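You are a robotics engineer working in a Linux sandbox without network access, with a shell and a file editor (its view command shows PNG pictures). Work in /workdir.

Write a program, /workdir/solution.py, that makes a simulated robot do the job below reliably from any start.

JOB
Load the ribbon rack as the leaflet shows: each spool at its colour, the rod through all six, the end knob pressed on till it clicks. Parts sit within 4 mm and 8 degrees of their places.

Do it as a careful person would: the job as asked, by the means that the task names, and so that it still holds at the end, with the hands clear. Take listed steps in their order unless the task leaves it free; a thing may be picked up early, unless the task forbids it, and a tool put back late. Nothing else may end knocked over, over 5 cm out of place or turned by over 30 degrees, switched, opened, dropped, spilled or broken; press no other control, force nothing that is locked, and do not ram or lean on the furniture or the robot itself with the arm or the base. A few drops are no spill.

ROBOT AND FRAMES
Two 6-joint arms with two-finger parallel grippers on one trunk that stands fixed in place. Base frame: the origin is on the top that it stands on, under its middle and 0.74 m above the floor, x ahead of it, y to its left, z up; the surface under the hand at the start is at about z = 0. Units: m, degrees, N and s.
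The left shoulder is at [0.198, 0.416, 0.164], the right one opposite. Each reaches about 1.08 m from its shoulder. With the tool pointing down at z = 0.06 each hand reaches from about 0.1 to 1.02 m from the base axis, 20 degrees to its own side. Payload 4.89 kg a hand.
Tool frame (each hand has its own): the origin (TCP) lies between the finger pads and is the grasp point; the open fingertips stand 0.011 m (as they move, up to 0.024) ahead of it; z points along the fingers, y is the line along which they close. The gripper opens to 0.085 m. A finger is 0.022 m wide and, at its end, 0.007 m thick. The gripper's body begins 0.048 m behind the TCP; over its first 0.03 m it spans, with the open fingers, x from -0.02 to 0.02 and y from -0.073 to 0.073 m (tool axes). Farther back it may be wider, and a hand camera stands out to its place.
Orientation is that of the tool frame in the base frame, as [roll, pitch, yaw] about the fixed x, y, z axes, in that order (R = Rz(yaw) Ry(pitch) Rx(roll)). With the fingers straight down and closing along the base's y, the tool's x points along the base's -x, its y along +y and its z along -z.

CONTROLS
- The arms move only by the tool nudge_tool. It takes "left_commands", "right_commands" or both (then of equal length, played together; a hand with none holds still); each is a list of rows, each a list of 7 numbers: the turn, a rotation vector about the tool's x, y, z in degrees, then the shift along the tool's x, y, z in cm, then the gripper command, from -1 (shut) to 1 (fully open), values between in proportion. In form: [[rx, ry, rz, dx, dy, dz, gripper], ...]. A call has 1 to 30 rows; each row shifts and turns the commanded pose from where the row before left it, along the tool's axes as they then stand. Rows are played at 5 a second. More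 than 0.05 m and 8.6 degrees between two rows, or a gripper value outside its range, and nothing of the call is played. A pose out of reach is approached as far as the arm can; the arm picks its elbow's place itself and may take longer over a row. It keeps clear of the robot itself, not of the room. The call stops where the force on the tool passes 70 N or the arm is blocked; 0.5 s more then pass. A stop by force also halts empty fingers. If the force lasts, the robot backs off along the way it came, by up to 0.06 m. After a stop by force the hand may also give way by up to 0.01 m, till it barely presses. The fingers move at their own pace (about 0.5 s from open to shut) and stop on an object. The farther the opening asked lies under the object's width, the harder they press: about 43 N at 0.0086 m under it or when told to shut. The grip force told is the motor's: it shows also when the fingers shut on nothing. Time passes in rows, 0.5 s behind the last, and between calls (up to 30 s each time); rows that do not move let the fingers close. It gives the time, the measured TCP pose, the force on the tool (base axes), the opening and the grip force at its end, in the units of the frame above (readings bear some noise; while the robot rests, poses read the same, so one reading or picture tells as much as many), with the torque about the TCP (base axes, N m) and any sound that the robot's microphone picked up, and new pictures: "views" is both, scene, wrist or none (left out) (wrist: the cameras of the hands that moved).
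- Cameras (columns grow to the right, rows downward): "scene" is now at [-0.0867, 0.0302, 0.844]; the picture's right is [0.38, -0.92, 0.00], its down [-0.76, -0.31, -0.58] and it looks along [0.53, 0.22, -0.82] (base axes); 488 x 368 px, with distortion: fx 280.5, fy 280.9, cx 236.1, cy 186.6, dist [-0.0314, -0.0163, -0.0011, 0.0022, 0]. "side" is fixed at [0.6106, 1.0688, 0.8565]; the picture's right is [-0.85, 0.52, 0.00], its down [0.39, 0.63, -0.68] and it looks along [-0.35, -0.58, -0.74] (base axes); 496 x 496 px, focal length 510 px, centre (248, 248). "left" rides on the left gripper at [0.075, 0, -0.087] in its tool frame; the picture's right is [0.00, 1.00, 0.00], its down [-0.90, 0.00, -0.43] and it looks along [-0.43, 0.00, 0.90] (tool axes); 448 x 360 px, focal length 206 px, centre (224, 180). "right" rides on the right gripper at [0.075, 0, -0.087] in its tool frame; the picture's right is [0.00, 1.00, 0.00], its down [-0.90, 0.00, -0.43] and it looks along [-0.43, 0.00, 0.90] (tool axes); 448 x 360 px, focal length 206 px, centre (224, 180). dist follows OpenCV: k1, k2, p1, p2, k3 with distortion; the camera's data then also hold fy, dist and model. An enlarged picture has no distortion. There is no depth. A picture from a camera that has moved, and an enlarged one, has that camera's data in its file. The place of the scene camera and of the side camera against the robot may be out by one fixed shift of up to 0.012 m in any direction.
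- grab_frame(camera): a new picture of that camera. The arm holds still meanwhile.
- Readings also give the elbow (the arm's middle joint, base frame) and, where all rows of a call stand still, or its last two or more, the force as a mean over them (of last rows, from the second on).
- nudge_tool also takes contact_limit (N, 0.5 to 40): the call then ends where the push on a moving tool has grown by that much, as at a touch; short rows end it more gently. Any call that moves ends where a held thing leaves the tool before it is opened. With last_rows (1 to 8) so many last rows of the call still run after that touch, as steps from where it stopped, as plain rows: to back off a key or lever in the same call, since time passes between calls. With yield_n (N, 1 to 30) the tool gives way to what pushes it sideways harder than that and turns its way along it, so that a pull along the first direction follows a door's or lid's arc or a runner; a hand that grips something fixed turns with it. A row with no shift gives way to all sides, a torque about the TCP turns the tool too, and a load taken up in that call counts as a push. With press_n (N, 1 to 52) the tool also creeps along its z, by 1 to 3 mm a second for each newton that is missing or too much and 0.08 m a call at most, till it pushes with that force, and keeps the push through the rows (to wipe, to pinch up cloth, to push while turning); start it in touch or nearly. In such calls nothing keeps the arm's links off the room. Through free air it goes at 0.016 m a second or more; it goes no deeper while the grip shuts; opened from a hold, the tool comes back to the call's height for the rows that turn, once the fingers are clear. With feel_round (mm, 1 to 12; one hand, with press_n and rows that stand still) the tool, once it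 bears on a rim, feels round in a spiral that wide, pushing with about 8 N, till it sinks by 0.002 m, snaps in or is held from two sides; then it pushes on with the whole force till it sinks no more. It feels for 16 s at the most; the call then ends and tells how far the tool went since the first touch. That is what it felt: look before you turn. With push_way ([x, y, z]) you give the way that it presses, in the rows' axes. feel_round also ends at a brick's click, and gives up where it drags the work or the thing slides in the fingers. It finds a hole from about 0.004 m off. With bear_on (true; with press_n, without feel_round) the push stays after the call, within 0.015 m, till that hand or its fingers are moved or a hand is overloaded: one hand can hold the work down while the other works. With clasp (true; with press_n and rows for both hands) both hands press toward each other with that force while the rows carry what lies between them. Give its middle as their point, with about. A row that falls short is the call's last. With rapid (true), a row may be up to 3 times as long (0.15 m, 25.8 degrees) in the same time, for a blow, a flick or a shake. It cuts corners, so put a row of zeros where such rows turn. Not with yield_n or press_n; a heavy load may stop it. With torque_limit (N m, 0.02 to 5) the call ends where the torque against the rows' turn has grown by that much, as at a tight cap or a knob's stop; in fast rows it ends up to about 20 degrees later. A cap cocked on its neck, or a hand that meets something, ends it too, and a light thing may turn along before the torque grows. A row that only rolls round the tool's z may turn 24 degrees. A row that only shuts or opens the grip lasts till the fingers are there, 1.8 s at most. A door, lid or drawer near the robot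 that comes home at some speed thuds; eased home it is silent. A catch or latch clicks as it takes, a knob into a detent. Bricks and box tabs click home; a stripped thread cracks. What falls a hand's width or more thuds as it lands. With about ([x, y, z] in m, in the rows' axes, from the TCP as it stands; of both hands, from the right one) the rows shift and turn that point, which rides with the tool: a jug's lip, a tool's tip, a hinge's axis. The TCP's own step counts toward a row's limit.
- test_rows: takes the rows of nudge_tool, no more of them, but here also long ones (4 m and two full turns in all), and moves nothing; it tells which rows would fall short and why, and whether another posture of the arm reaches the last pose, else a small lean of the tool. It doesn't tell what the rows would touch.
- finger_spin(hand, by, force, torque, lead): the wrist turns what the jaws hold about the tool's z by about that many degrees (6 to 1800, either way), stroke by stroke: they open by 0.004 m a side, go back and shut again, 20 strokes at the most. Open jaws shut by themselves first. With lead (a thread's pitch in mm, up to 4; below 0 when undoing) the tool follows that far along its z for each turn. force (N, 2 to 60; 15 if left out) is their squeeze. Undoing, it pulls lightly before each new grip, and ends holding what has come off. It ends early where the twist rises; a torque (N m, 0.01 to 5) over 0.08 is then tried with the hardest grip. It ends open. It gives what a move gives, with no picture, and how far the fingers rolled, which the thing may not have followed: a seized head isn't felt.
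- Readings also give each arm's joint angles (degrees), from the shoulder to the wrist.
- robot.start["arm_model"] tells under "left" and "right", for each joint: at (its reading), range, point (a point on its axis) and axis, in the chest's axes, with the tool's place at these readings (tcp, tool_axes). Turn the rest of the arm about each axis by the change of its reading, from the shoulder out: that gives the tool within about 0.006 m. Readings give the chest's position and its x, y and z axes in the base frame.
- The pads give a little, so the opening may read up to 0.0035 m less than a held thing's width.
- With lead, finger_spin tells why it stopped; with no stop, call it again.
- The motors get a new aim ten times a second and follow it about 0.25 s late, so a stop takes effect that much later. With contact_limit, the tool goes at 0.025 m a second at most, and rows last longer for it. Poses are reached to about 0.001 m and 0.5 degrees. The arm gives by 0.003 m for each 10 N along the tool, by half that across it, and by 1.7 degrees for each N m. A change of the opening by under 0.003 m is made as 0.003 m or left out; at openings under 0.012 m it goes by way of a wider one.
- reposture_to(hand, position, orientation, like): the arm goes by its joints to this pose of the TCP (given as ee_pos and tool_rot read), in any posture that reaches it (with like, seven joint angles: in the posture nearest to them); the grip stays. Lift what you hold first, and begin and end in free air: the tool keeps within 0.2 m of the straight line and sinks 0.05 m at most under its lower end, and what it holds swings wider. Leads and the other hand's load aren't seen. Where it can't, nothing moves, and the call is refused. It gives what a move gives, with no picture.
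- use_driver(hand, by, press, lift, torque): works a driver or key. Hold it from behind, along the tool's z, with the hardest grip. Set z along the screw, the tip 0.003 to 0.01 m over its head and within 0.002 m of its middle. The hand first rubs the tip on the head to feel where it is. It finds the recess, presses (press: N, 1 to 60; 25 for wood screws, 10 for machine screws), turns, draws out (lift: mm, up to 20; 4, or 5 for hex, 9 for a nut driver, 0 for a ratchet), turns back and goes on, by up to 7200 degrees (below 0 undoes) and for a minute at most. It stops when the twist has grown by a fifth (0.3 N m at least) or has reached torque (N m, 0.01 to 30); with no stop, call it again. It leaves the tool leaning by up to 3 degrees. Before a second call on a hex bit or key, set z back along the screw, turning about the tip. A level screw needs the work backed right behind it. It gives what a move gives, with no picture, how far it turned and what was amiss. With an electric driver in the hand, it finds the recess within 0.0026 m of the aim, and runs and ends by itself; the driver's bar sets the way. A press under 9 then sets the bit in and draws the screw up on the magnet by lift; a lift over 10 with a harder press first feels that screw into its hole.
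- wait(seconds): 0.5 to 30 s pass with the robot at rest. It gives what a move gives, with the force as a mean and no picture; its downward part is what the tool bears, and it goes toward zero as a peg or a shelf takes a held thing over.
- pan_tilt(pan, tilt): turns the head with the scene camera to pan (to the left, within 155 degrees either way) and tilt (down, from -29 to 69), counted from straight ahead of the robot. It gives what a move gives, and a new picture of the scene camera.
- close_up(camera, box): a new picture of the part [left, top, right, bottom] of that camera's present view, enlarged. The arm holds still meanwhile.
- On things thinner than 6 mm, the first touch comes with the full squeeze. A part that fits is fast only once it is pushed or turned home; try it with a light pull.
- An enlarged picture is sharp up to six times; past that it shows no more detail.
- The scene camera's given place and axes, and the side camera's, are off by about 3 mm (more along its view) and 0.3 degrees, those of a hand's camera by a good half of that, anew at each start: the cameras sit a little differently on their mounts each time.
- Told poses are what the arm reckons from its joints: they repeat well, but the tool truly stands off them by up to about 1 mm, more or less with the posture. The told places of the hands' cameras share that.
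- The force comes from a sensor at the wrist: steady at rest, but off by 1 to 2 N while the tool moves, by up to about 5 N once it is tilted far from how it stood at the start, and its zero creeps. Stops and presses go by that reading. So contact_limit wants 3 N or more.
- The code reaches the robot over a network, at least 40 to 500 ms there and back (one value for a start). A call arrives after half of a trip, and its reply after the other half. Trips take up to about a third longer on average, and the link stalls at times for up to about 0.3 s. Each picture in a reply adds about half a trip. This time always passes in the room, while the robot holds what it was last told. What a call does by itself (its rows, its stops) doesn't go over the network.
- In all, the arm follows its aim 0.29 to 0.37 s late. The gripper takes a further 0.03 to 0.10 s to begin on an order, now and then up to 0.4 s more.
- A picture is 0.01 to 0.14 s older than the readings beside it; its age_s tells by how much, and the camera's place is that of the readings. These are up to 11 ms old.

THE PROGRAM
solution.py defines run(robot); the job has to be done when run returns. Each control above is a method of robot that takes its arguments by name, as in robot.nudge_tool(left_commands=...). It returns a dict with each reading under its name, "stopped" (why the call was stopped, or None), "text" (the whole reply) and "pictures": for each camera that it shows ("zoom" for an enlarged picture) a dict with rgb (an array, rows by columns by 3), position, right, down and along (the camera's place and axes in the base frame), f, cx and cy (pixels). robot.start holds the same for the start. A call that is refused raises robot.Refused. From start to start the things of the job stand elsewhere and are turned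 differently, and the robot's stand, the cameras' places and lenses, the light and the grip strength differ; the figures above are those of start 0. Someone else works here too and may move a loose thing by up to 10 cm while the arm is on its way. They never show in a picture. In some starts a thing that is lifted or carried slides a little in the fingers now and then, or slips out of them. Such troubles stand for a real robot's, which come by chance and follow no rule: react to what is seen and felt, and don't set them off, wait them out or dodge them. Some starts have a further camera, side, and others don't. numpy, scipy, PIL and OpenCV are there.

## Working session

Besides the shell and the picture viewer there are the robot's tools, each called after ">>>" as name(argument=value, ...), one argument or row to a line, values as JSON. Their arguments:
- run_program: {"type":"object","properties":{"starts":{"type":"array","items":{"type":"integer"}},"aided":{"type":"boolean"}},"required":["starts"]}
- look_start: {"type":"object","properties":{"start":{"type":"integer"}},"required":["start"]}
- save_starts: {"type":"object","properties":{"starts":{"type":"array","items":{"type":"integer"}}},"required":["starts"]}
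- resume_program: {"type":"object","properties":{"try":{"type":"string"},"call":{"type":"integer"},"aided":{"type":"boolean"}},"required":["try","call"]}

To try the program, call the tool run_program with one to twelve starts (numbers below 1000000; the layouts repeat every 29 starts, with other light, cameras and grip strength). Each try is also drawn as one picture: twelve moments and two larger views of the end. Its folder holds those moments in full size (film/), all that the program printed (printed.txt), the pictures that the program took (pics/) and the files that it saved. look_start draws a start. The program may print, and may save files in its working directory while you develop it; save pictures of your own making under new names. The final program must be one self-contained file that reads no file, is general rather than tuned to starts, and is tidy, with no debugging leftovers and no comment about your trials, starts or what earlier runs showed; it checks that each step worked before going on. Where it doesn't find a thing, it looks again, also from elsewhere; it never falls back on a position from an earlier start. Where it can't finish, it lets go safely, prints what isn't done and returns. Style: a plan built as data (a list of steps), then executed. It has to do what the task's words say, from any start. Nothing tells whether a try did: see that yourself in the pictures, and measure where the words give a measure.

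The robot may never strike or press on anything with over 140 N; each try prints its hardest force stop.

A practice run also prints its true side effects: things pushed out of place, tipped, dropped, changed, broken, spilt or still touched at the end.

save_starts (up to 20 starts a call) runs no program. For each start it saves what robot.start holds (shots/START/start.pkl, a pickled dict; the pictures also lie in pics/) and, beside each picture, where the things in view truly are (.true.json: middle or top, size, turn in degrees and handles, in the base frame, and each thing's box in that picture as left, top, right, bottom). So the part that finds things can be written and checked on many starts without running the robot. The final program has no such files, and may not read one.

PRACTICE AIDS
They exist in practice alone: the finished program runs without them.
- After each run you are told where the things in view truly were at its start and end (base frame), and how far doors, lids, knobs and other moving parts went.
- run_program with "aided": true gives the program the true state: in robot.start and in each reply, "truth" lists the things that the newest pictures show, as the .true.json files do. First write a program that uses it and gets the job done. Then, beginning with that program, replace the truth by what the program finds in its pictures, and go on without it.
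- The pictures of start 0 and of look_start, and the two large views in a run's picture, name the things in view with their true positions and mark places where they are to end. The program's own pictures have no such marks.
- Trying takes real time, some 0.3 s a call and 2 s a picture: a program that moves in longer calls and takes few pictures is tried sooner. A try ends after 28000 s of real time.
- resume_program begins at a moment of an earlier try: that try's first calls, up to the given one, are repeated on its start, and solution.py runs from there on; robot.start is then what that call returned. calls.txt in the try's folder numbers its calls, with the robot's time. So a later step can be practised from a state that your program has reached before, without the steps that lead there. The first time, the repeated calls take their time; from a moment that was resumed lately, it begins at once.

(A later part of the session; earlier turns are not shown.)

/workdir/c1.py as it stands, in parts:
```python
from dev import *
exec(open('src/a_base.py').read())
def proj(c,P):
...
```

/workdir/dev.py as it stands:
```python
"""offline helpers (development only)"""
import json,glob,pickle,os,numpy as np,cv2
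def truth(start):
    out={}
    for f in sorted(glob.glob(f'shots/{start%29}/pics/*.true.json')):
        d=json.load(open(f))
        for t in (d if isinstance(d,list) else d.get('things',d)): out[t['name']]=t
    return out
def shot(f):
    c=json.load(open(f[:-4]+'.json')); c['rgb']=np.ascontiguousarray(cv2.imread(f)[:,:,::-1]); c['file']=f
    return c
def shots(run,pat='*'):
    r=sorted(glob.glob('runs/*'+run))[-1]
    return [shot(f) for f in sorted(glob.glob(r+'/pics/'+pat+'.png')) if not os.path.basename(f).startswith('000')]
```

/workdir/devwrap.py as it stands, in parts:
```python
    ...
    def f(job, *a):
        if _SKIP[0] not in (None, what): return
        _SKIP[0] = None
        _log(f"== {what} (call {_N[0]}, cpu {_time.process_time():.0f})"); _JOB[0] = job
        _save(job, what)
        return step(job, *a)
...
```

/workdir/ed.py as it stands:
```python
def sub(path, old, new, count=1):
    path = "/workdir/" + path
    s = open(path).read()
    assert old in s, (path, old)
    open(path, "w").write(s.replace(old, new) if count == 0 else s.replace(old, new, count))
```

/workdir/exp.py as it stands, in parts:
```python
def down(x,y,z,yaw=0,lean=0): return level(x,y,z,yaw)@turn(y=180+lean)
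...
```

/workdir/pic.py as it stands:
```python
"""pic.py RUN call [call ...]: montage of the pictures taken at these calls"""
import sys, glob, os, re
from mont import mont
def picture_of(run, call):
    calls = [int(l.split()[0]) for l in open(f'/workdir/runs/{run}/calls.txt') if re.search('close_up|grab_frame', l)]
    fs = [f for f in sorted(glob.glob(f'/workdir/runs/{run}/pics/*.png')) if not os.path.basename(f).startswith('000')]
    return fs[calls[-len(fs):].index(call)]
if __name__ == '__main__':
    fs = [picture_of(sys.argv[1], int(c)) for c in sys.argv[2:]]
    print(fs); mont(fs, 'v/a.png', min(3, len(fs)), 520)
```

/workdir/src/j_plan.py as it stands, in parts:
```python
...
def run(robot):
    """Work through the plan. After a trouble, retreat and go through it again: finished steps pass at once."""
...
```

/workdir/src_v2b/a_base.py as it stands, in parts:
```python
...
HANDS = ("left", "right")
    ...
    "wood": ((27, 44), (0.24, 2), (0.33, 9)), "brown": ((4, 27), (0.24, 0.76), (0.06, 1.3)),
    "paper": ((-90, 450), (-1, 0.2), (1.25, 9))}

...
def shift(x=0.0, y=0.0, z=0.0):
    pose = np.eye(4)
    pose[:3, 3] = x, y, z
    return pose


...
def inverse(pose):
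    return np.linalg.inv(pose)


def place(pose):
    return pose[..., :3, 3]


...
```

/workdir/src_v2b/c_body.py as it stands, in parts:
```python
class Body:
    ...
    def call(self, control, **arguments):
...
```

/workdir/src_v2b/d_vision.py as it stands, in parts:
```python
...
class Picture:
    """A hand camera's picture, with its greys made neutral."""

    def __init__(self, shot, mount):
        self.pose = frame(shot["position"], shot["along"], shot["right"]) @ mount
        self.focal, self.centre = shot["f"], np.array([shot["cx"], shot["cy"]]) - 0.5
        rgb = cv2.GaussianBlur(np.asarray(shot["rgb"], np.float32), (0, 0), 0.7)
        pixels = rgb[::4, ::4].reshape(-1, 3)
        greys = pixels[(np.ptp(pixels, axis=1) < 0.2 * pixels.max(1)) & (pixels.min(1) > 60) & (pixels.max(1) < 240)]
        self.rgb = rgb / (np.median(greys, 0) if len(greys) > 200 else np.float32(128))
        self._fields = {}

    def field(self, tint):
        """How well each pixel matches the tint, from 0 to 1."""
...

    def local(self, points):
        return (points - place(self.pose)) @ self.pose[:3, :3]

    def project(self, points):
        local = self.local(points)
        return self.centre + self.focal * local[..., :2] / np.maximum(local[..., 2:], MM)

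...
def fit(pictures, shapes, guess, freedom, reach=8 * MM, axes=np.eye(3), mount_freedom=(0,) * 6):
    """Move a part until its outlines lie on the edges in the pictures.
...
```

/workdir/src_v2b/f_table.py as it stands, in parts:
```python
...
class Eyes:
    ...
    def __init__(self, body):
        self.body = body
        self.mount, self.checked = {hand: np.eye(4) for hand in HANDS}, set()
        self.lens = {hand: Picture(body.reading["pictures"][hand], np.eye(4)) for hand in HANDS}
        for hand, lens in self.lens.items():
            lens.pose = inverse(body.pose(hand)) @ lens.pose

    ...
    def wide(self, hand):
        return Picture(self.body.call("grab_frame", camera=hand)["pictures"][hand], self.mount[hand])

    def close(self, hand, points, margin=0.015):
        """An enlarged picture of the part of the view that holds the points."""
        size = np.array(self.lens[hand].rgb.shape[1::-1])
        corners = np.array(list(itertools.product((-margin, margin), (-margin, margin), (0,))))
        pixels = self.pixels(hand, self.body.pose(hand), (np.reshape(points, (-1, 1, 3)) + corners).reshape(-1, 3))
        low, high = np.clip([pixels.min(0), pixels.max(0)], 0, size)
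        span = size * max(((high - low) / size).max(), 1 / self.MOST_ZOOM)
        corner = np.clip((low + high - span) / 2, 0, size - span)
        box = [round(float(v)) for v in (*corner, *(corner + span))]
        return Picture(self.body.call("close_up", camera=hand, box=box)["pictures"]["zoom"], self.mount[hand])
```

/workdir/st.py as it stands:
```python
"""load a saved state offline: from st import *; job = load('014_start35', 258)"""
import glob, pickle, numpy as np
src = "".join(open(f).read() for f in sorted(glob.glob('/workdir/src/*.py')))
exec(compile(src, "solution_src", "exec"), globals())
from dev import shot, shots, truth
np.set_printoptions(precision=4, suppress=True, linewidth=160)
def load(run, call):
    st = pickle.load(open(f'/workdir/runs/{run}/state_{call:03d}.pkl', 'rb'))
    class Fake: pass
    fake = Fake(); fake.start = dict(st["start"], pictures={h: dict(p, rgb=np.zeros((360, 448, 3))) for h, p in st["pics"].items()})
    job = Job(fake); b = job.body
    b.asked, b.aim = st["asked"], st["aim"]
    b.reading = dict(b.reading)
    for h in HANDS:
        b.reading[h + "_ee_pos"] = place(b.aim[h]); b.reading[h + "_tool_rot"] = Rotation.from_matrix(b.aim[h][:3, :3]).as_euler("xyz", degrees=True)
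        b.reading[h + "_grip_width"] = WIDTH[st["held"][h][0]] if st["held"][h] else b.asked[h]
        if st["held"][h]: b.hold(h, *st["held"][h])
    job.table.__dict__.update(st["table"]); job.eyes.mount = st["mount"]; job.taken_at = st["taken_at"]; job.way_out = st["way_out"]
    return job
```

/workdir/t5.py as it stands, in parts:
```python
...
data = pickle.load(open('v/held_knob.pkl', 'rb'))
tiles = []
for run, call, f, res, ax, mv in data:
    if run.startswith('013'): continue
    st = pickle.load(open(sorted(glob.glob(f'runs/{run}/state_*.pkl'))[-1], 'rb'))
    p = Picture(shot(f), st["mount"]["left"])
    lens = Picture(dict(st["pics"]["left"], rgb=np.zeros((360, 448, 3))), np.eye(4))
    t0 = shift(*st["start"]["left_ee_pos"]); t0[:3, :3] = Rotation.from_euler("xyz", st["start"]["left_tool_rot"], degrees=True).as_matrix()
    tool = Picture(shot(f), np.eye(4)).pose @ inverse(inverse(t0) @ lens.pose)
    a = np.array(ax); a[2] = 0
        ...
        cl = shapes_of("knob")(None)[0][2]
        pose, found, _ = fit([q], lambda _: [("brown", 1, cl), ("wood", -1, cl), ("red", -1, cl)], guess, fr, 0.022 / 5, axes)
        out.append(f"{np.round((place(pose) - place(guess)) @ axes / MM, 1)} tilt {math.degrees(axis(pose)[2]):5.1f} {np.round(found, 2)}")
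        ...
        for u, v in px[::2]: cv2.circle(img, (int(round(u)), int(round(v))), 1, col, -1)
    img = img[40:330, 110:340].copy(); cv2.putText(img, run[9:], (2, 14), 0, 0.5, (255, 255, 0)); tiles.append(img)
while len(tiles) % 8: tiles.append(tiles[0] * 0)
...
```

```bash
cd /workdir && python3 - <<'EOF'
from ed import sub
sub('src/d_vision.py', '''    """A hand camera's picture, with its greys made neutral."""

    def __init__(self, shot, mount):
''', '''    """A hand camera's picture, with its greys made neutral; `casts` gathers the colour of that camera's greys."""

    def __init__(self, shot, mount, casts):
''')
sub('src/d_vision.py', '''        self.rgb = rgb / (np.median(greys, 0) if len(greys) > 200 else np.float32(128))
        self._fields = {}
''', '''        grey = np.median(greys, 0) if len(greys) > 200 else np.full(3, 128, np.float32)
        casts.append(grey / grey.mean())
        self.rgb = rgb / (grey.mean() * np.median(casts, 0))
        self._fields = {}

    def strip(self, points):
        """The upright strip of the picture that the points span."""
        columns = self.project(points)[:, 0].clip(0, self.rgb.shape[1])
        first, last = int(columns.min()), int(columns.max())
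        part = copy.copy(self)
        part.rgb, part.centre, part._fields = self.rgb[:, first:last + 1].copy(), self.centre - (first, 0), {}
        return part
''')
sub('src/f_table.py', '''        self.lens = {hand: Picture(body.reading["pictures"][hand], np.eye(4)) for hand in HANDS}
''', '''        self.casts = {hand: [] for hand in HANDS}
        self.lens = {hand: Picture(body.reading["pictures"][hand], np.eye(4), []) for hand in HANDS}
''')
sub('src/f_table.py', '''        return Picture(self.body.call("grab_frame", camera=hand)["pictures"][hand], self.mount[hand])
''', '''        shot = self.body.call("grab_frame", camera=hand)["pictures"][hand]
        return Picture(shot, self.mount[hand], self.casts[hand])
''')
sub('src/f_table.py', '''        return Picture(self.body.call("close_up", camera=hand, box=box)["pictures"]["zoom"], self.mount[hand])
''', '''        shot = self.body.call("close_up", camera=hand, box=box)["pictures"]["zoom"]
        return Picture(shot, self.mount[hand], self.casts[hand])
''')
s = open('t5.py').read()
s = s.replace('p = Picture(shot(f), st["mount"]["left"])', '''casts = []
    for g in sorted(glob.glob(f'runs/{run}/pics/*_*.png')):
        if g < f and not g.split('/')[-1].startswith('000') and g in left_files(run): Picture(shot(g), np.eye(4), casts)
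    p = Picture(shot(f), st["mount"]["left"], casts)''')
s = s.replace("np.zeros((360, 448, 3))), np.eye(4))", "np.zeros((360, 448, 3))), np.eye(4), [])").replace("Picture(shot(f), np.eye(4)).pose", "Picture(shot(f), np.eye(4), []).pose")
s = s.replace("tiles = []", '''tiles = []
import re, functools
from pic import picture_of
@functools.cache
def left_files(run):
    return {picture_of(run, int(m[1])).replace('/workdir/', '') for l in open(f'runs/{run}/log.txt') for m in [re.match(r"\\s+#(\\d+) t=\\S+ (close_up|grab_frame) {'camera': 'left'", l)] if m}''')
s = s.replace("    if run.startswith('013'): continue\n", "    if run[9:] not in ('31', '59', '100', '101', '41', '43', '91', '75'): continue\n    f = f.replace('/workdir/', '')\n")
open('t5.py', 'w').write(s)
EOF
python3 t5.py
```

```text
014_start31 355 y0 1.1 [-0.3  0.5  0. ] tilt  -0.0 [0.2  0.35 0.06]
014_start41 288 y0 -1.0 [-0.6 -1.  -0. ] tilt  -0.0 [0.21 0.35 0.06]
014_start43 325 y0 2.0 [ 0.2  0.9 -0. ] tilt  -0.0 [0.25 0.03 0.21]
016_start59 349 y0 1.3 [ 0.7  0.9 -0. ] tilt   0.0 [0.25 0.2  0.09]
016_start75 306 y0 0.7 [-0.5 -0.5 -0. ] tilt   0.0 [0.2  0.34 0.05]
023_start100 360 y0 -1.5 [-2.1 -2.6  0. ] tilt  -0.0 [0.16 0.31 0.11]
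023_start101 297 y0 -0.2 [-1.6  1.7 -0. ] tilt  -0.0 [0.17 0.34 0.1 ]
023_start91 319 y0 -2.2 [-1.4 -0.4  0. ] tilt   0.0 [0.21 0.4  0.02]
```

View /workdir/v/a.png

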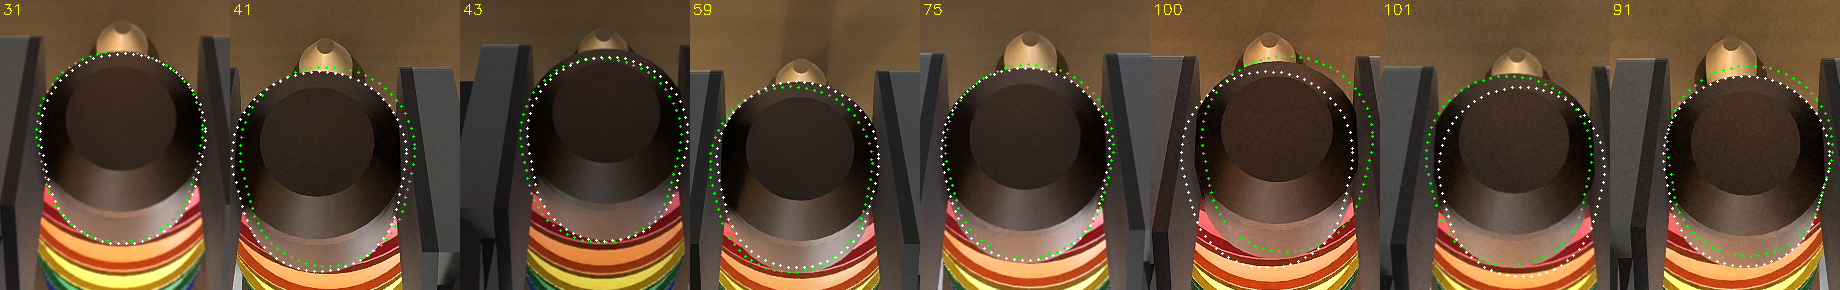

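```bash
cd /workdir && cat > t7.py <<'EOF'
from st import *
from PIL import Image
data = pickle.load(open('v/held_knob.pkl', 'rb'))
rows = []
for run, call, f, res, ax, mv in data:
    if run[9:] not in ('100', '101', '43'): continue
    p = Picture(shot(f), np.eye(4), [])
    hsv = cv2.cvtColor(p.rgb, cv2.COLOR_RGB2HSV)
    print(run, [(y, np.round(hsv[y - 2:y + 2, 180:190].mean((0, 1)), 2).tolist()) for y in range(90, 150, 8)])
    rows.append(np.hstack([np.array(Image.open(f).convert('RGB'))] + [np.dstack([(p.field(t) * 255).astype(np.uint8)] * 3) for t in ("brown", "wood", "red")]))
Image.fromarray(np.vstack(rows)).resize((1344, 810)).save('v/a.png')
EOF
python3 t7.py
```

```text
014_start43 [(90, [32.130001068115234, 0.47999998927116394, 0.6399999856948853]), (98, [31.719999313354492, 0.4699999988079071, 0.6499999761581421]), (106, [31.469999313354492, 0.46000000834465027, 0.6399999856948853]), (114, [31.6200008392334, 0.46000000834465027, 0.6200000047683716]), (122, [31.079999923706055, 0.46000000834465027, 0.5299999713897705]), (130, [25.34000015258789, 0.5099999904632568, 0.1899999976158142]), (138, [21.899999618530273, 0.5899999737739563, 0.10000000149011612]), (146, [21.139999389648438, 0.6399999856948853, 0.07999999821186066])]
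023_start100 [(90, [33.470001220703125, 0.5, 1.2000000476837158]), (98, [33.47999954223633, 0.5, 1.2200000286102295]), (106, [33.08000183105469, 0.5, 1.190000057220459]), (114, [33.09000015258789, 0.4699999988079071, 1.2200000286102295]), (122, [24.0, 0.3700000047683716, 0.6000000238418579]), (130, [22.8799991607666, 0.3199999928474426, 0.5099999904632568]), (138, [21.670000076293945, 0.3400000035762787, 0.44999998807907104]), (146, [22.1200008392334, 0.4399999976158142, 0.38999998569488525])]
023_start101 [(90, [36.83000183105469, 0.4399999976158142, 1.1299999952316284]), (98, [37.2599983215332, 0.4300000071525574, 1.190000057220459]), (106, [36.900001525878906, 0.4300000071525574, 1.2200000286102295]), (114, [37.09000015258789, 0.44999998807907104, 1.25]), (122, [37.959999084472656, 0.4399999976158142, 1.2899999618530273]), (130, [37.43000030517578, 0.4300000071525574, 1.2999999523162842]), (138, [36.2599983215332, 0.4000000059604645, 0.8299999833106995]), (146, [31.200000762939453, 0.36000001430511475, 0.3400000035762787])]
```

View /workdir/v/a.png

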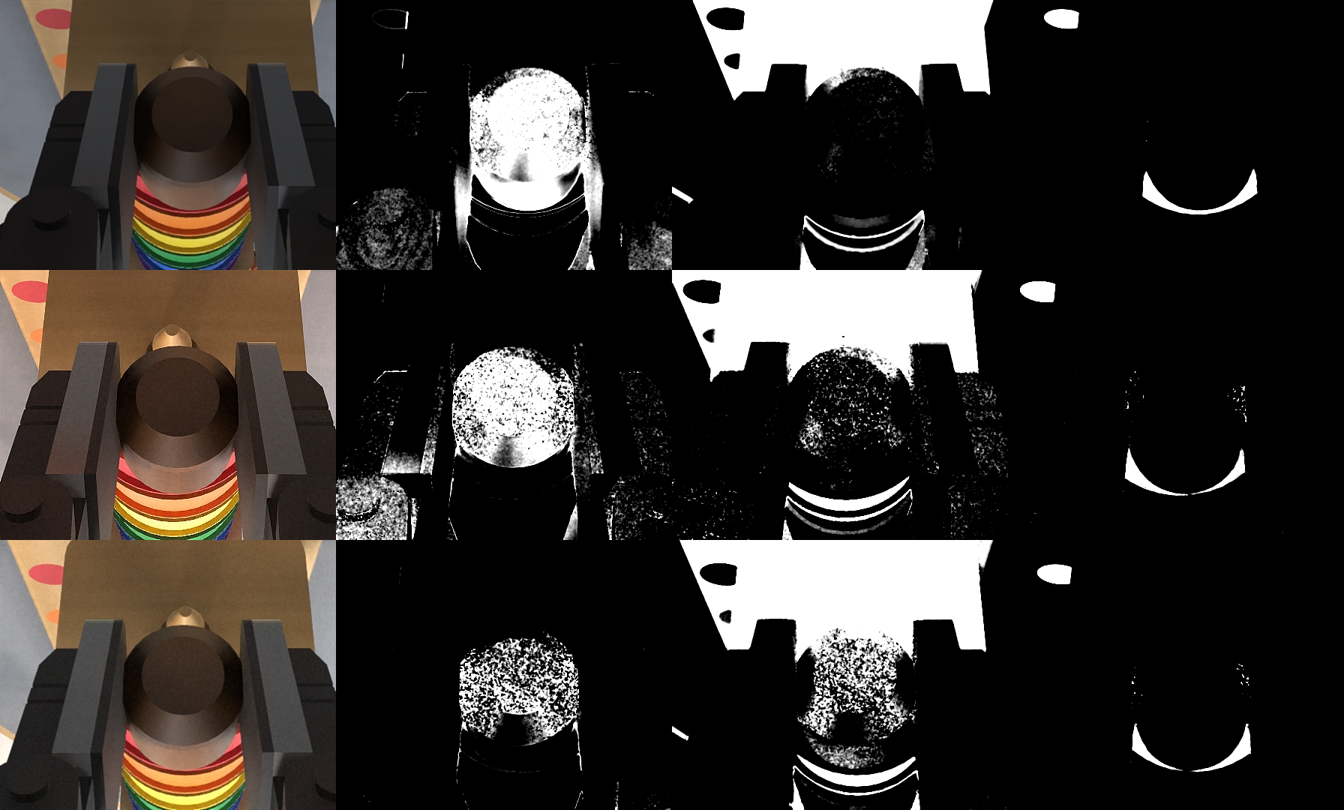

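```bash
cd /workdir && cp src_v2b/d_vision.py src/d_vision.py && cp src_v2b/f_table.py src/f_table.py && python3 - <<'EOF'
from ed import sub
sub('src/a_base.py', '''    "paper": ((-90, 450), (-1, 0.2), (1.25, 9))}''', '''    "paper": ((-90, 450), (-1, 0.2), (1.25, 9)), "dark": ((-90, 450), (-1, 2), (-1, 0.65))}''')
sub('src/d_vision.py', '''    def local(self, points):
''', '''    def against_wood(self, point):
        """A copy in which the wood's brightness is 1, and which is black from the point's row down."""
        picture = copy.copy(self)
        picture.rgb, picture._fields = self.rgb.copy(), {}
        picture.rgb /= np.average(self.rgb.max(-1), weights=self.field("wood") + 1e-6)
        picture.rgb[max(0, int(self.project(point)[1])):] = 0
        return picture

    def local(self, points):
''')
s = open('t5.py').read()
a, b = s.index("casts = []"), s.index('p = Picture(shot(f), st["mount"]["left"], casts)')
s = s[:a] + s[b:].replace(", casts)", ")").replace(", np.eye(4), [])", ", np.eye(4))")
s = s.replace("    if run[9:] not in ('31', '59', '100', '101', '41', '43', '91', '75'): continue\n", "    if run.startswith('013'): continue\n")
s = s.replace('fit([q], lambda _: [("brown", 1, cl), ("wood", -1, cl), ("red", -1, cl)]', 'fit([p.against_wood(place(guess))], lambda _: [("dark", 1, cl)]')
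s = s.replace("img[40:330, 110:340]", "img[50:210, 110:340]")
open('t5.py', 'w').write(s)
EOF
grep -n "ramp(value, 0.8" src/d_vision.py; python3 t5.py | awk '{printf "%s | ", $0} NR%2==0 {print ""}' | sed 's/tilt *-\?0.0//g; s/start//g'
```

```text
29:                                  * ramp(value, 0.8 * darkest, 1.2 * darkest)
014_31 355 y0 1.1 [0. 0. 0.]  [0.] | 014_33 312 y0 0.1 [0. 0. 0.]  [0.] | 
014_35 343 y0 0.1 [0. 0. 0.]  [0.] | 014_37 307 y0 0.6 [0. 0. 0.]  [0.] | 
014_38 314 y0 1.6 [0. 0. 0.]  [0.] | 014_39 298 y0 -1.6 [0. 0. 0.]  [0.] | 
014_41 288 y0 -1.0 [0. 0. 0.]  [0.] | 014_42 328 y0 -1.3 [0. 0. 0.]  [0.] | 
014_43 325 y0 2.0 [0. 0. 0.]  [0.] | 014_44 310 y0 0.9 [0. 0. 0.]  [0.] | 
016_58 326 y0 1.5 [0. 0. 0.]  [0.] | 016_58 376 y0 1.9 [0. 0. 0.]  [0.] | 
016_59 349 y0 1.3 [0. 0. 0.]  [0.] | 016_65 375 y0 0.9 [0. 0. 0.]  [0.] | 
016_74 322 y0 2.0 [0. 0. 0.]  [0.] | 016_75 306 y0 0.7 [0. 0. 0.]  [0.] | 
016_77 296 y0 1.9 [0. 0. 0.]  [0.] | 016_78 318 y0 -1.5 [0. 0. 0.]  [0.] | 
016_79 335 y0 -1.8 [0. 0. 0.]  [0.] | 016_81 293 y0 -1.7 [0. 0. 0.]  [0.] | 
016_83 324 y0 -1.9 [0. 0. 0.]  [0.] | 016_84 317 y0 -1.3 [0. 0. 0.]  [0.] | 
016_85 321 y0 1.4 [0. 0. 0.]  [0.] | 016_85 352 y0 0.1 [0. 0. 0.]  [0.] | 
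016_85 382 y0 0.1 [0. 0. 0.]  [0.] | 016_85 452 y0 1.8 [0. 0. 0.]  [0.] | 
023_100 360 y0 -1.5 [0. 0. 0.]  [0.] | 023_101 297 y0 -0.2 [0. 0. 0.]  [0.] | 
023_102 337 y0 -0.6 [0. 0. 0.]  [0.] | 023_87 293 y0 1.2 [0. 0. 0.]  [0.] | 
023_89 293 y0 0.4 [0. 0. 0.]  [0.] | 023_89 345 y0 0.3 [0. 0. 0.]  [0.] | 
023_89 395 y0 -0.0 [0. 0. 0.]  [0.] | 023_91 319 y0 -2.2 [0. 0. 0.]  [0.] | 
023_93 301 y0 -0.6 [0. 0. 0.]  [0.] | 023_95 301 y0 1.4 [0. 0. 0.]  [0.] | 
023_96 328 y0 -2.0 [0. 0. 0.]  [0.] | 023_97 299 y0 0.1 [0. 0. 0.]  [0.] | 
023_99 458 y0 1.1 [0. 0. 0.]  [0.] | 
```

View /workdir/v/a.png

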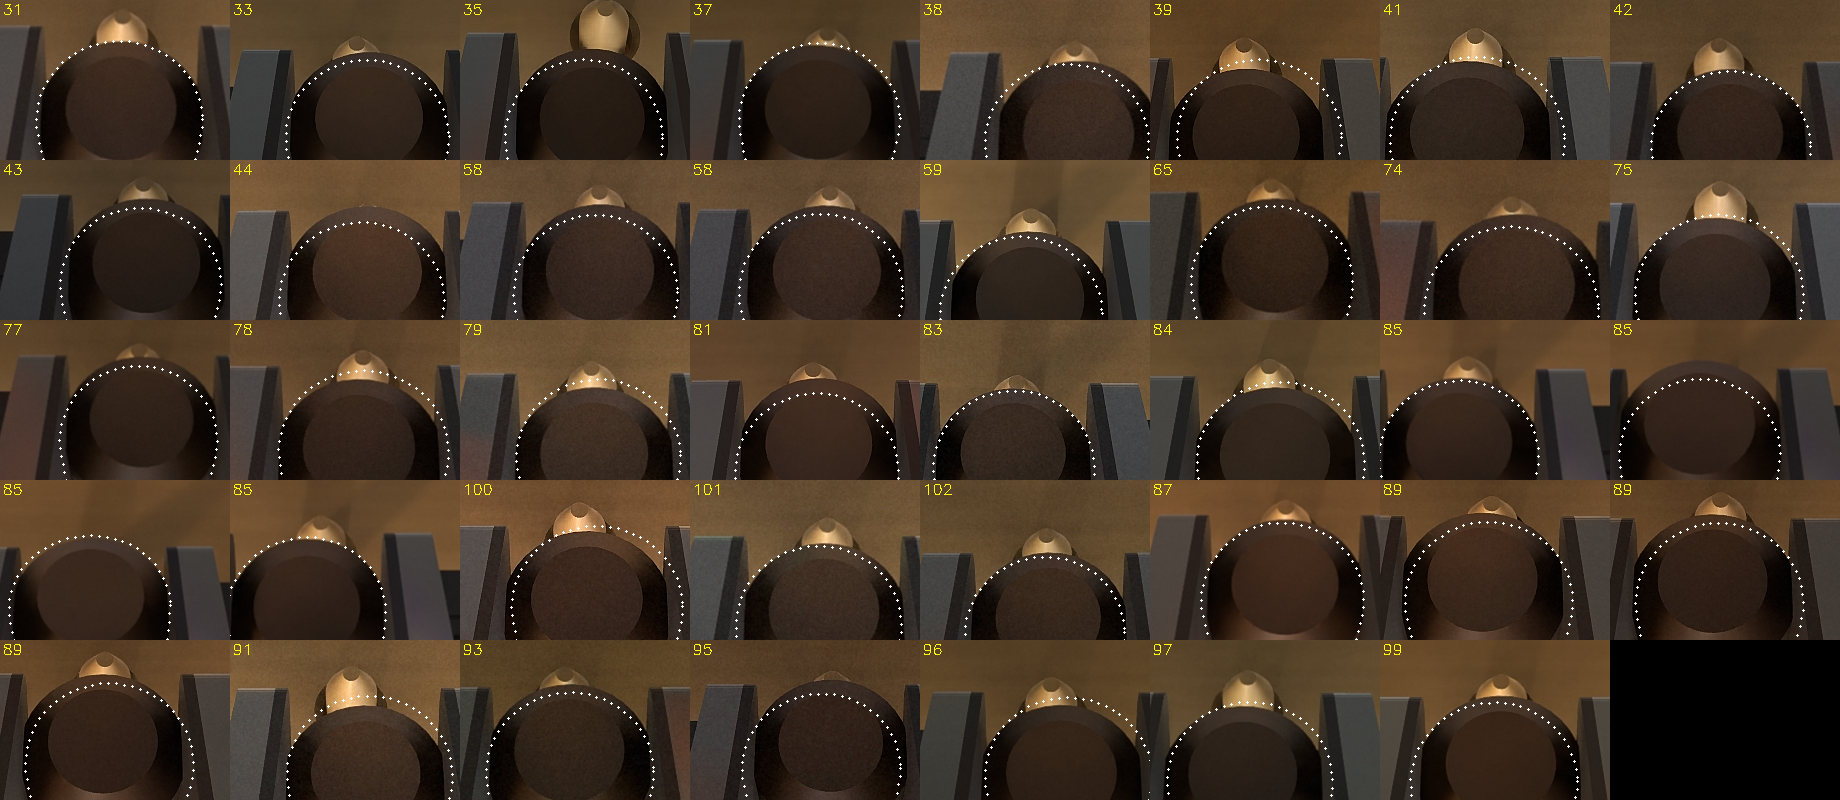

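```bash
cd /workdir && sed -i 's/"dark": ((-90, 450), (-1, 2), (-1, 0.65))/"dark": ((-90, 450), (-1, 2), (0.001, 0.65))/' src/a_base.py && sed -i 's/picture.rgb\[max(0, int(self.project(point)\[1\])):\] = 0$/picture.rgb[max(0, int(self.project(point)[1])):] = 0.2/; s/and which is black from the point/and which is dark from the point/' src/d_vision.py && python3 t5.py | awk '{printf "%s | ", $0} NR%2==0 {print ""}' | sed 's/tilt *-\?0.0//g; s/start//g'
```

```text
014_31 355 y0 1.1 [ 0.1  0.2 -0. ]  [0.3] | 014_33 312 y0 0.1 [1.1 0.2 0. ]  [0.31] | 
014_35 343 y0 0.1 [1.6 1.1 0. ]  [0.3] | 014_37 307 y0 0.6 [-0.3 -0.2  0. ]  [0.31] | 
014_38 314 y0 1.6 [0.5 1.5 0. ]  [0.32] | 014_39 298 y0 -1.6 [-1.2 -1.7  0. ]  [0.28] | 
014_41 288 y0 -1.0 [-0.5 -1.1 -0. ]  [0.28] | 014_42 328 y0 -1.3 [ 0.4 -0.2  0. ]  [0.29] | 
014_43 325 y0 2.0 [1.5 0.7 0. ]  [0.31] | 014_44 310 y0 0.9 [2.3 0.8 0. ]  [0.32] | 
016_58 326 y0 1.5 [1.5 0.7 0. ]  [0.32] | 016_58 376 y0 1.9 [1.2 0.7 0. ]  [0.32] | 
016_59 349 y0 1.3 [ 0.8  1.1 -0. ]  [0.31] | 016_65 375 y0 0.9 [ 1.1  0.5 -0. ]  [0.31] | 
016_74 322 y0 2.0 [ 1.3 -2.1 -0. ]  [0.22] | 016_75 306 y0 0.7 [-0.3 -0.6  0. ]  [0.28] | 
016_77 296 y0 1.9 [1.4 0.4 0. ]  [0.32] | 016_78 318 y0 -1.5 [-1.1 -0.6 -0. ]  [0.29] | 
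016_79 335 y0 -1.8 [-1.1 -0.6  0. ]  [0.29] | 016_81 293 y0 -1.7 [ 2.2  0.3 -0. ]  [0.33] | 
016_83 324 y0 -1.9 [ 0.4 -0.1 -0. ]  [0.32] | 016_84 317 y0 -1.3 [-0.7 -0.7 -0. ]  [0.3] | 
016_85 321 y0 1.4 [0.4 0.2 0. ]  [0.31] | 016_85 352 y0 0.1 [ 2.8  0.1 -0. ]  [0.3] | 
016_85 382 y0 0.1 [-0.4  0.1 -0. ]  [0.28] | 016_85 452 y0 1.8 [-0.2  0.2  0. ]  [0.3] | 
023_100 360 y0 -1.5 [-0.7 -1.3  0. ]  [0.29] | 023_101 297 y0 -0.2 [ 0.4  0.7 -0. ]  [0.3] | 
023_102 337 y0 -0.6 [0.7 0.5 0. ]  [0.32] | 023_87 293 y0 1.2 [ 0.5  0.3 -0. ]  [0.32] | 
023_89 293 y0 0.4 [ 1.3 -0.8 -0. ]  [0.32] | 023_89 345 y0 0.3 [ 1.3 -0.8  0. ]  [0.28] | 
023_89 395 y0 -0.0 [ 1.3 -0.8 -0. ]  [0.3] | 023_91 319 y0 -2.2 [-1.3 -0.6  0. ]  [0.28] | 
023_93 301 y0 -0.6 [ 1.2 -0.   0. ]  [0.32] | 023_95 301 y0 1.4 [ 2.1  1.3 -0. ]  [0.32] | 
023_96 328 y0 -2.0 [-1.  -0.9  0. ]  [0.29] | 023_97 299 y0 0.1 [-0.5 -0.9  0. ]  [0.28] | 
023_99 458 y0 1.1 [1.  0.9 0. ]  [0.31] | 
```

View /workdir/v/a.png

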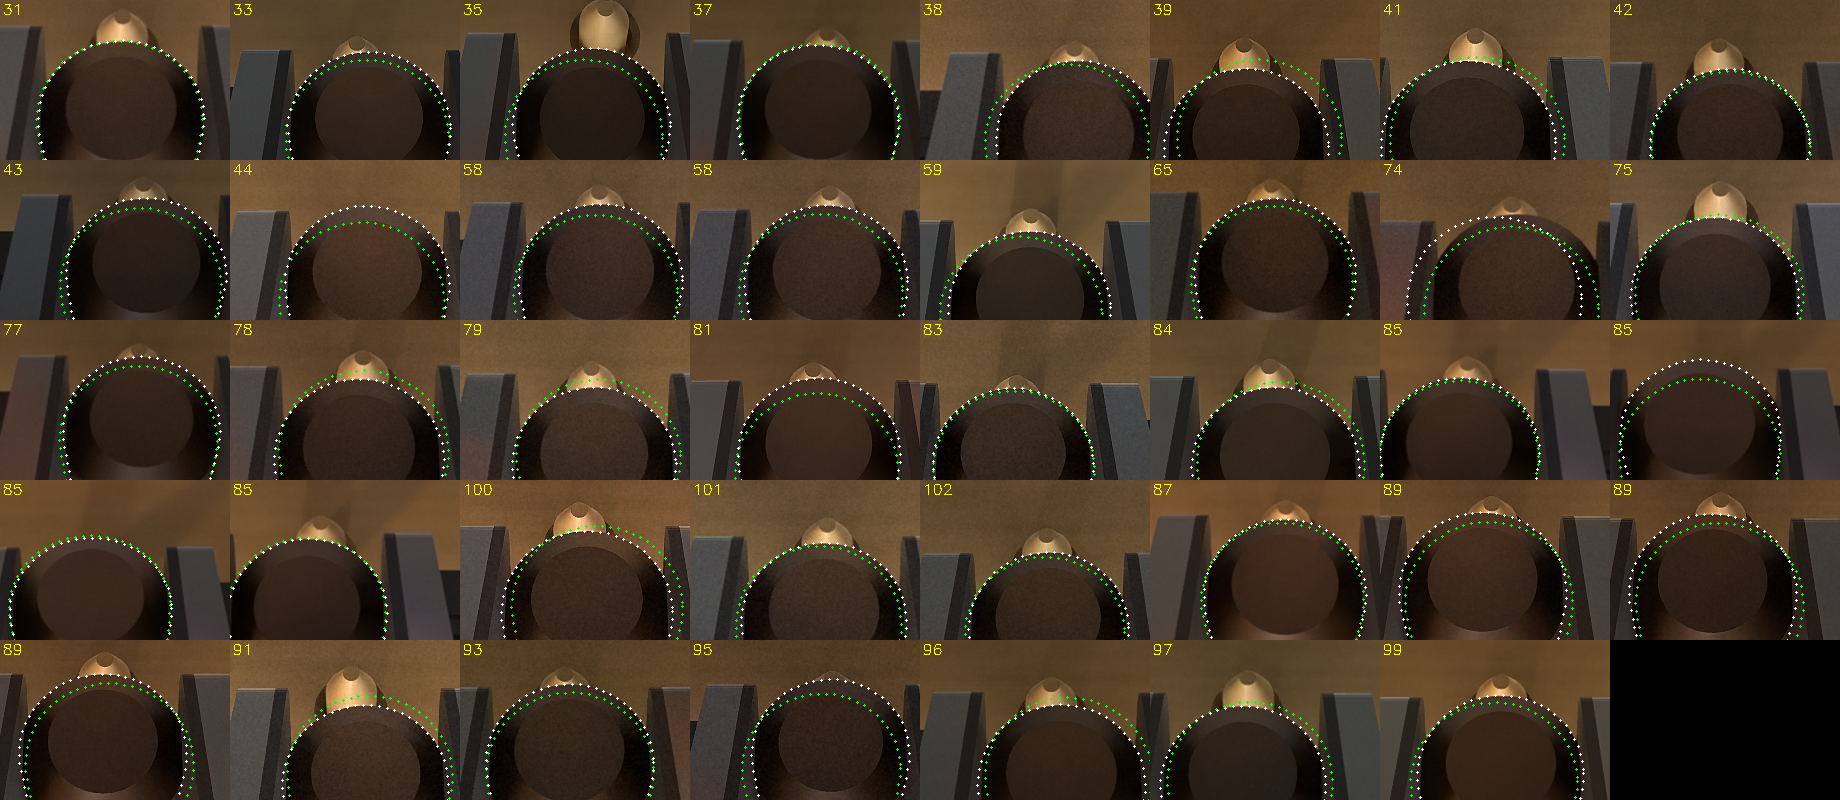

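```bash
cd /workdir && sed -n '/== press the knob/,/w 2[12]\.[0-9]/p' runs/023_start91/log.txt | cut -c1-190; python3 - <<'EOF'
import json, glob
for f in sorted(glob.glob('/workdir/runs/023_start91/pics/*.json'))[-6:]:
    d = json.load(open(f)); print(f[-16:], {k: d[k] for k in d if k in ('f', 'cx', 'cy', 'along', 'position')})
EOF
```

```text
== press the knob on at the red end (call 299, cpu 18)
  #300 t=593.8   left x1 at [552.8, 285.4, 359.7] miss [-0.2, 0.4, -0.1] 0.18deg F [0.3, 0.5, -0.4] w 46.3  
  #301 t=597.1   right x12 at [418.8, -58.6, 360.8] miss [-0.3, -0.3, 0.1] 0.28deg F [-0.2, -0.2, 0.3] w 46.1  
  #302 t=600.6   left x13 at [464.3, 550.9, 121.2] miss [0.1, 1.2, 0.8] 0.21deg F [-0.2, -1.2, 2.0] w 46.3  
  #303 t=None close_up {'camera': 'left', 'box': [180, 211, 269, 283]}   
    locate knob: [471.2, 539.1, 20.0] z[0.0, -0.0, -1.0] yaw 0.0 ERR [1.2, -0.9, 0.0] true yaw -159.0 tilt 0
  #304 t=603.0  {'cl': 5.0} left x6 at [464.4, 551.2, 95.3] miss [0.0, 0.3, -0.1] 0.27deg F [-0.5, -0.9, 1.4] w 46.3  
  #305 t=606.3  {'cl': 5.0} left x12 at [464.5, 550.5, 35.2] miss [0.1, -0.4, -0.2] 0.24deg F [-1.0, -0.6, 1.9] w 46.3  
  #306 t=607.5   left x1 at [464.5, 550.5, 35.2] miss [0.1, -0.4, -0.2] 0.32deg F [-1.5, -0.3, 2.2] w 21.6  
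cs/348_zoom.json {'position': [0.4515, 0.5747, 0.2324], 'along': [0.2444, -0.4258, -0.8712], 'f': 1029.8, 'cx': 221.5, 'cy': -155.0}
cs/357_zoom.json {'position': [0.2968, 0.2025, 0.2792], 'along': [0.0725, 0.4213, -0.904], 'f': 400.8, 'cx': 249.3, 'cy': 328.9}
cs/364_zoom.json {'position': [0.2614, 0.3348, 0.2554], 'along': [0.4066, 0.1468, -0.9017], 'f': 862.1, 'cx': 234.5, 'cy': 414.4}
cs/366_zoom.json {'position': [0.3988, 0.5776, 0.1248], 'along': [-0.1774, -0.8544, -0.4883], 'f': 961.1, 'cx': 238.0, 'cy': 19.0}
cs/377_zoom.json {'position': [0.3898, 0.5504, 0.0955], 'along': [-0.1689, -0.8497, -0.4994], 'f': 988.6, 'cx': 226.4, 'cy': 4.8}
cs/396_zoom.json {'position': [0.345, 0.4121, 0.2569], 'along': [-0.0742, -0.4256, -0.902], 'f': 414.2, 'cx': 207.9, 'cy': 331.8}
```

```bash
cd /workdir && sed -n '/#318 /,/#322 /p' runs/023_start91/log.txt | cut -c1-190; python3 - <<'EOF'
from st import *
run = '023_start91'
st = pickle.load(open(sorted(glob.glob(f'runs/{run}/state_*.pkl'))[-1], 'rb'))
lens = Picture(dict(st["pics"]["left"], rgb=np.zeros((360, 448, 3))), np.eye(4))
t0 = shift(*st["start"]["left_ee_pos"]); t0[:3, :3] = Rotation.from_euler("xyz", st["start"]["left_tool_rot"], degrees=True).as_matrix()
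print(inverse(t0) @ lens.pose)
tool = Picture(shot('runs/023_start91/pics/366_zoom.png'), np.eye(4)).pose @ inverse(inverse(t0) @ lens.pose); print(tool)
print(st["mount"]["left"])
EOF
```

```text
  #318 t=644.6   left x18 at [375.0, 469.0, 97.1] miss [0.8, -0.2, 0.6] 0.19deg F [1.1, 0.4, 0.4] w 21.6  
  #319 t=None close_up {'camera': 'left', 'box': [173, 176, 269, 253]}   
    fit [372.9, 451.2, 84.3] z[-0.209, -0.978, 0.016] yaw 168.4 moved [1.1, -2.9, 0.4] found [0.64]
  #320 t=647.1  {'cl': 5.0} left x7 at [372.9, 471.8, 66.0] miss [-0.1, -0.1, -0.4] 0.40deg F [0.9, 0.0, 0.0] w 21.6  
  #321 t=648.6  {'cl': 5.0} left x3 at [370.7, 460.0, 65.5] miss [0.1, -0.2, -0.9] 0.40deg F [1.2, 0.6, 0.6] w 21.6  
  #322 t=649.6  {'cl': 5.0} left x1 at [370.8, 460.1, 66.5] miss [0.3, -0.2, -0.5] 0.40deg F [1.3, 0.6, 0.5] w 21.6  
[[ 0.0006 -0.902  -0.4317  0.0743]
 [ 1.      0.0012 -0.0011 -0.0007]
 [ 0.0015 -0.4317  0.902  -0.0868]
 [ 0.      0.      0.      1.    ]]
[[ 0.1631  0.9796 -0.1174  0.3772]
 [ 0.8008 -0.201  -0.5643  0.469 ]
 [-0.5763 -0.002  -0.8172  0.0967]
 [ 0.      0.      0.      1.    ]]
[[ 1.     -0.0004  0.0005 -0.0008]
 [ 0.0004  1.     -0.0006  0.001 ]
 [-0.0005  0.0006  1.     -0.0035]
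 [ 0.      0.      0.      1.    ]]
```

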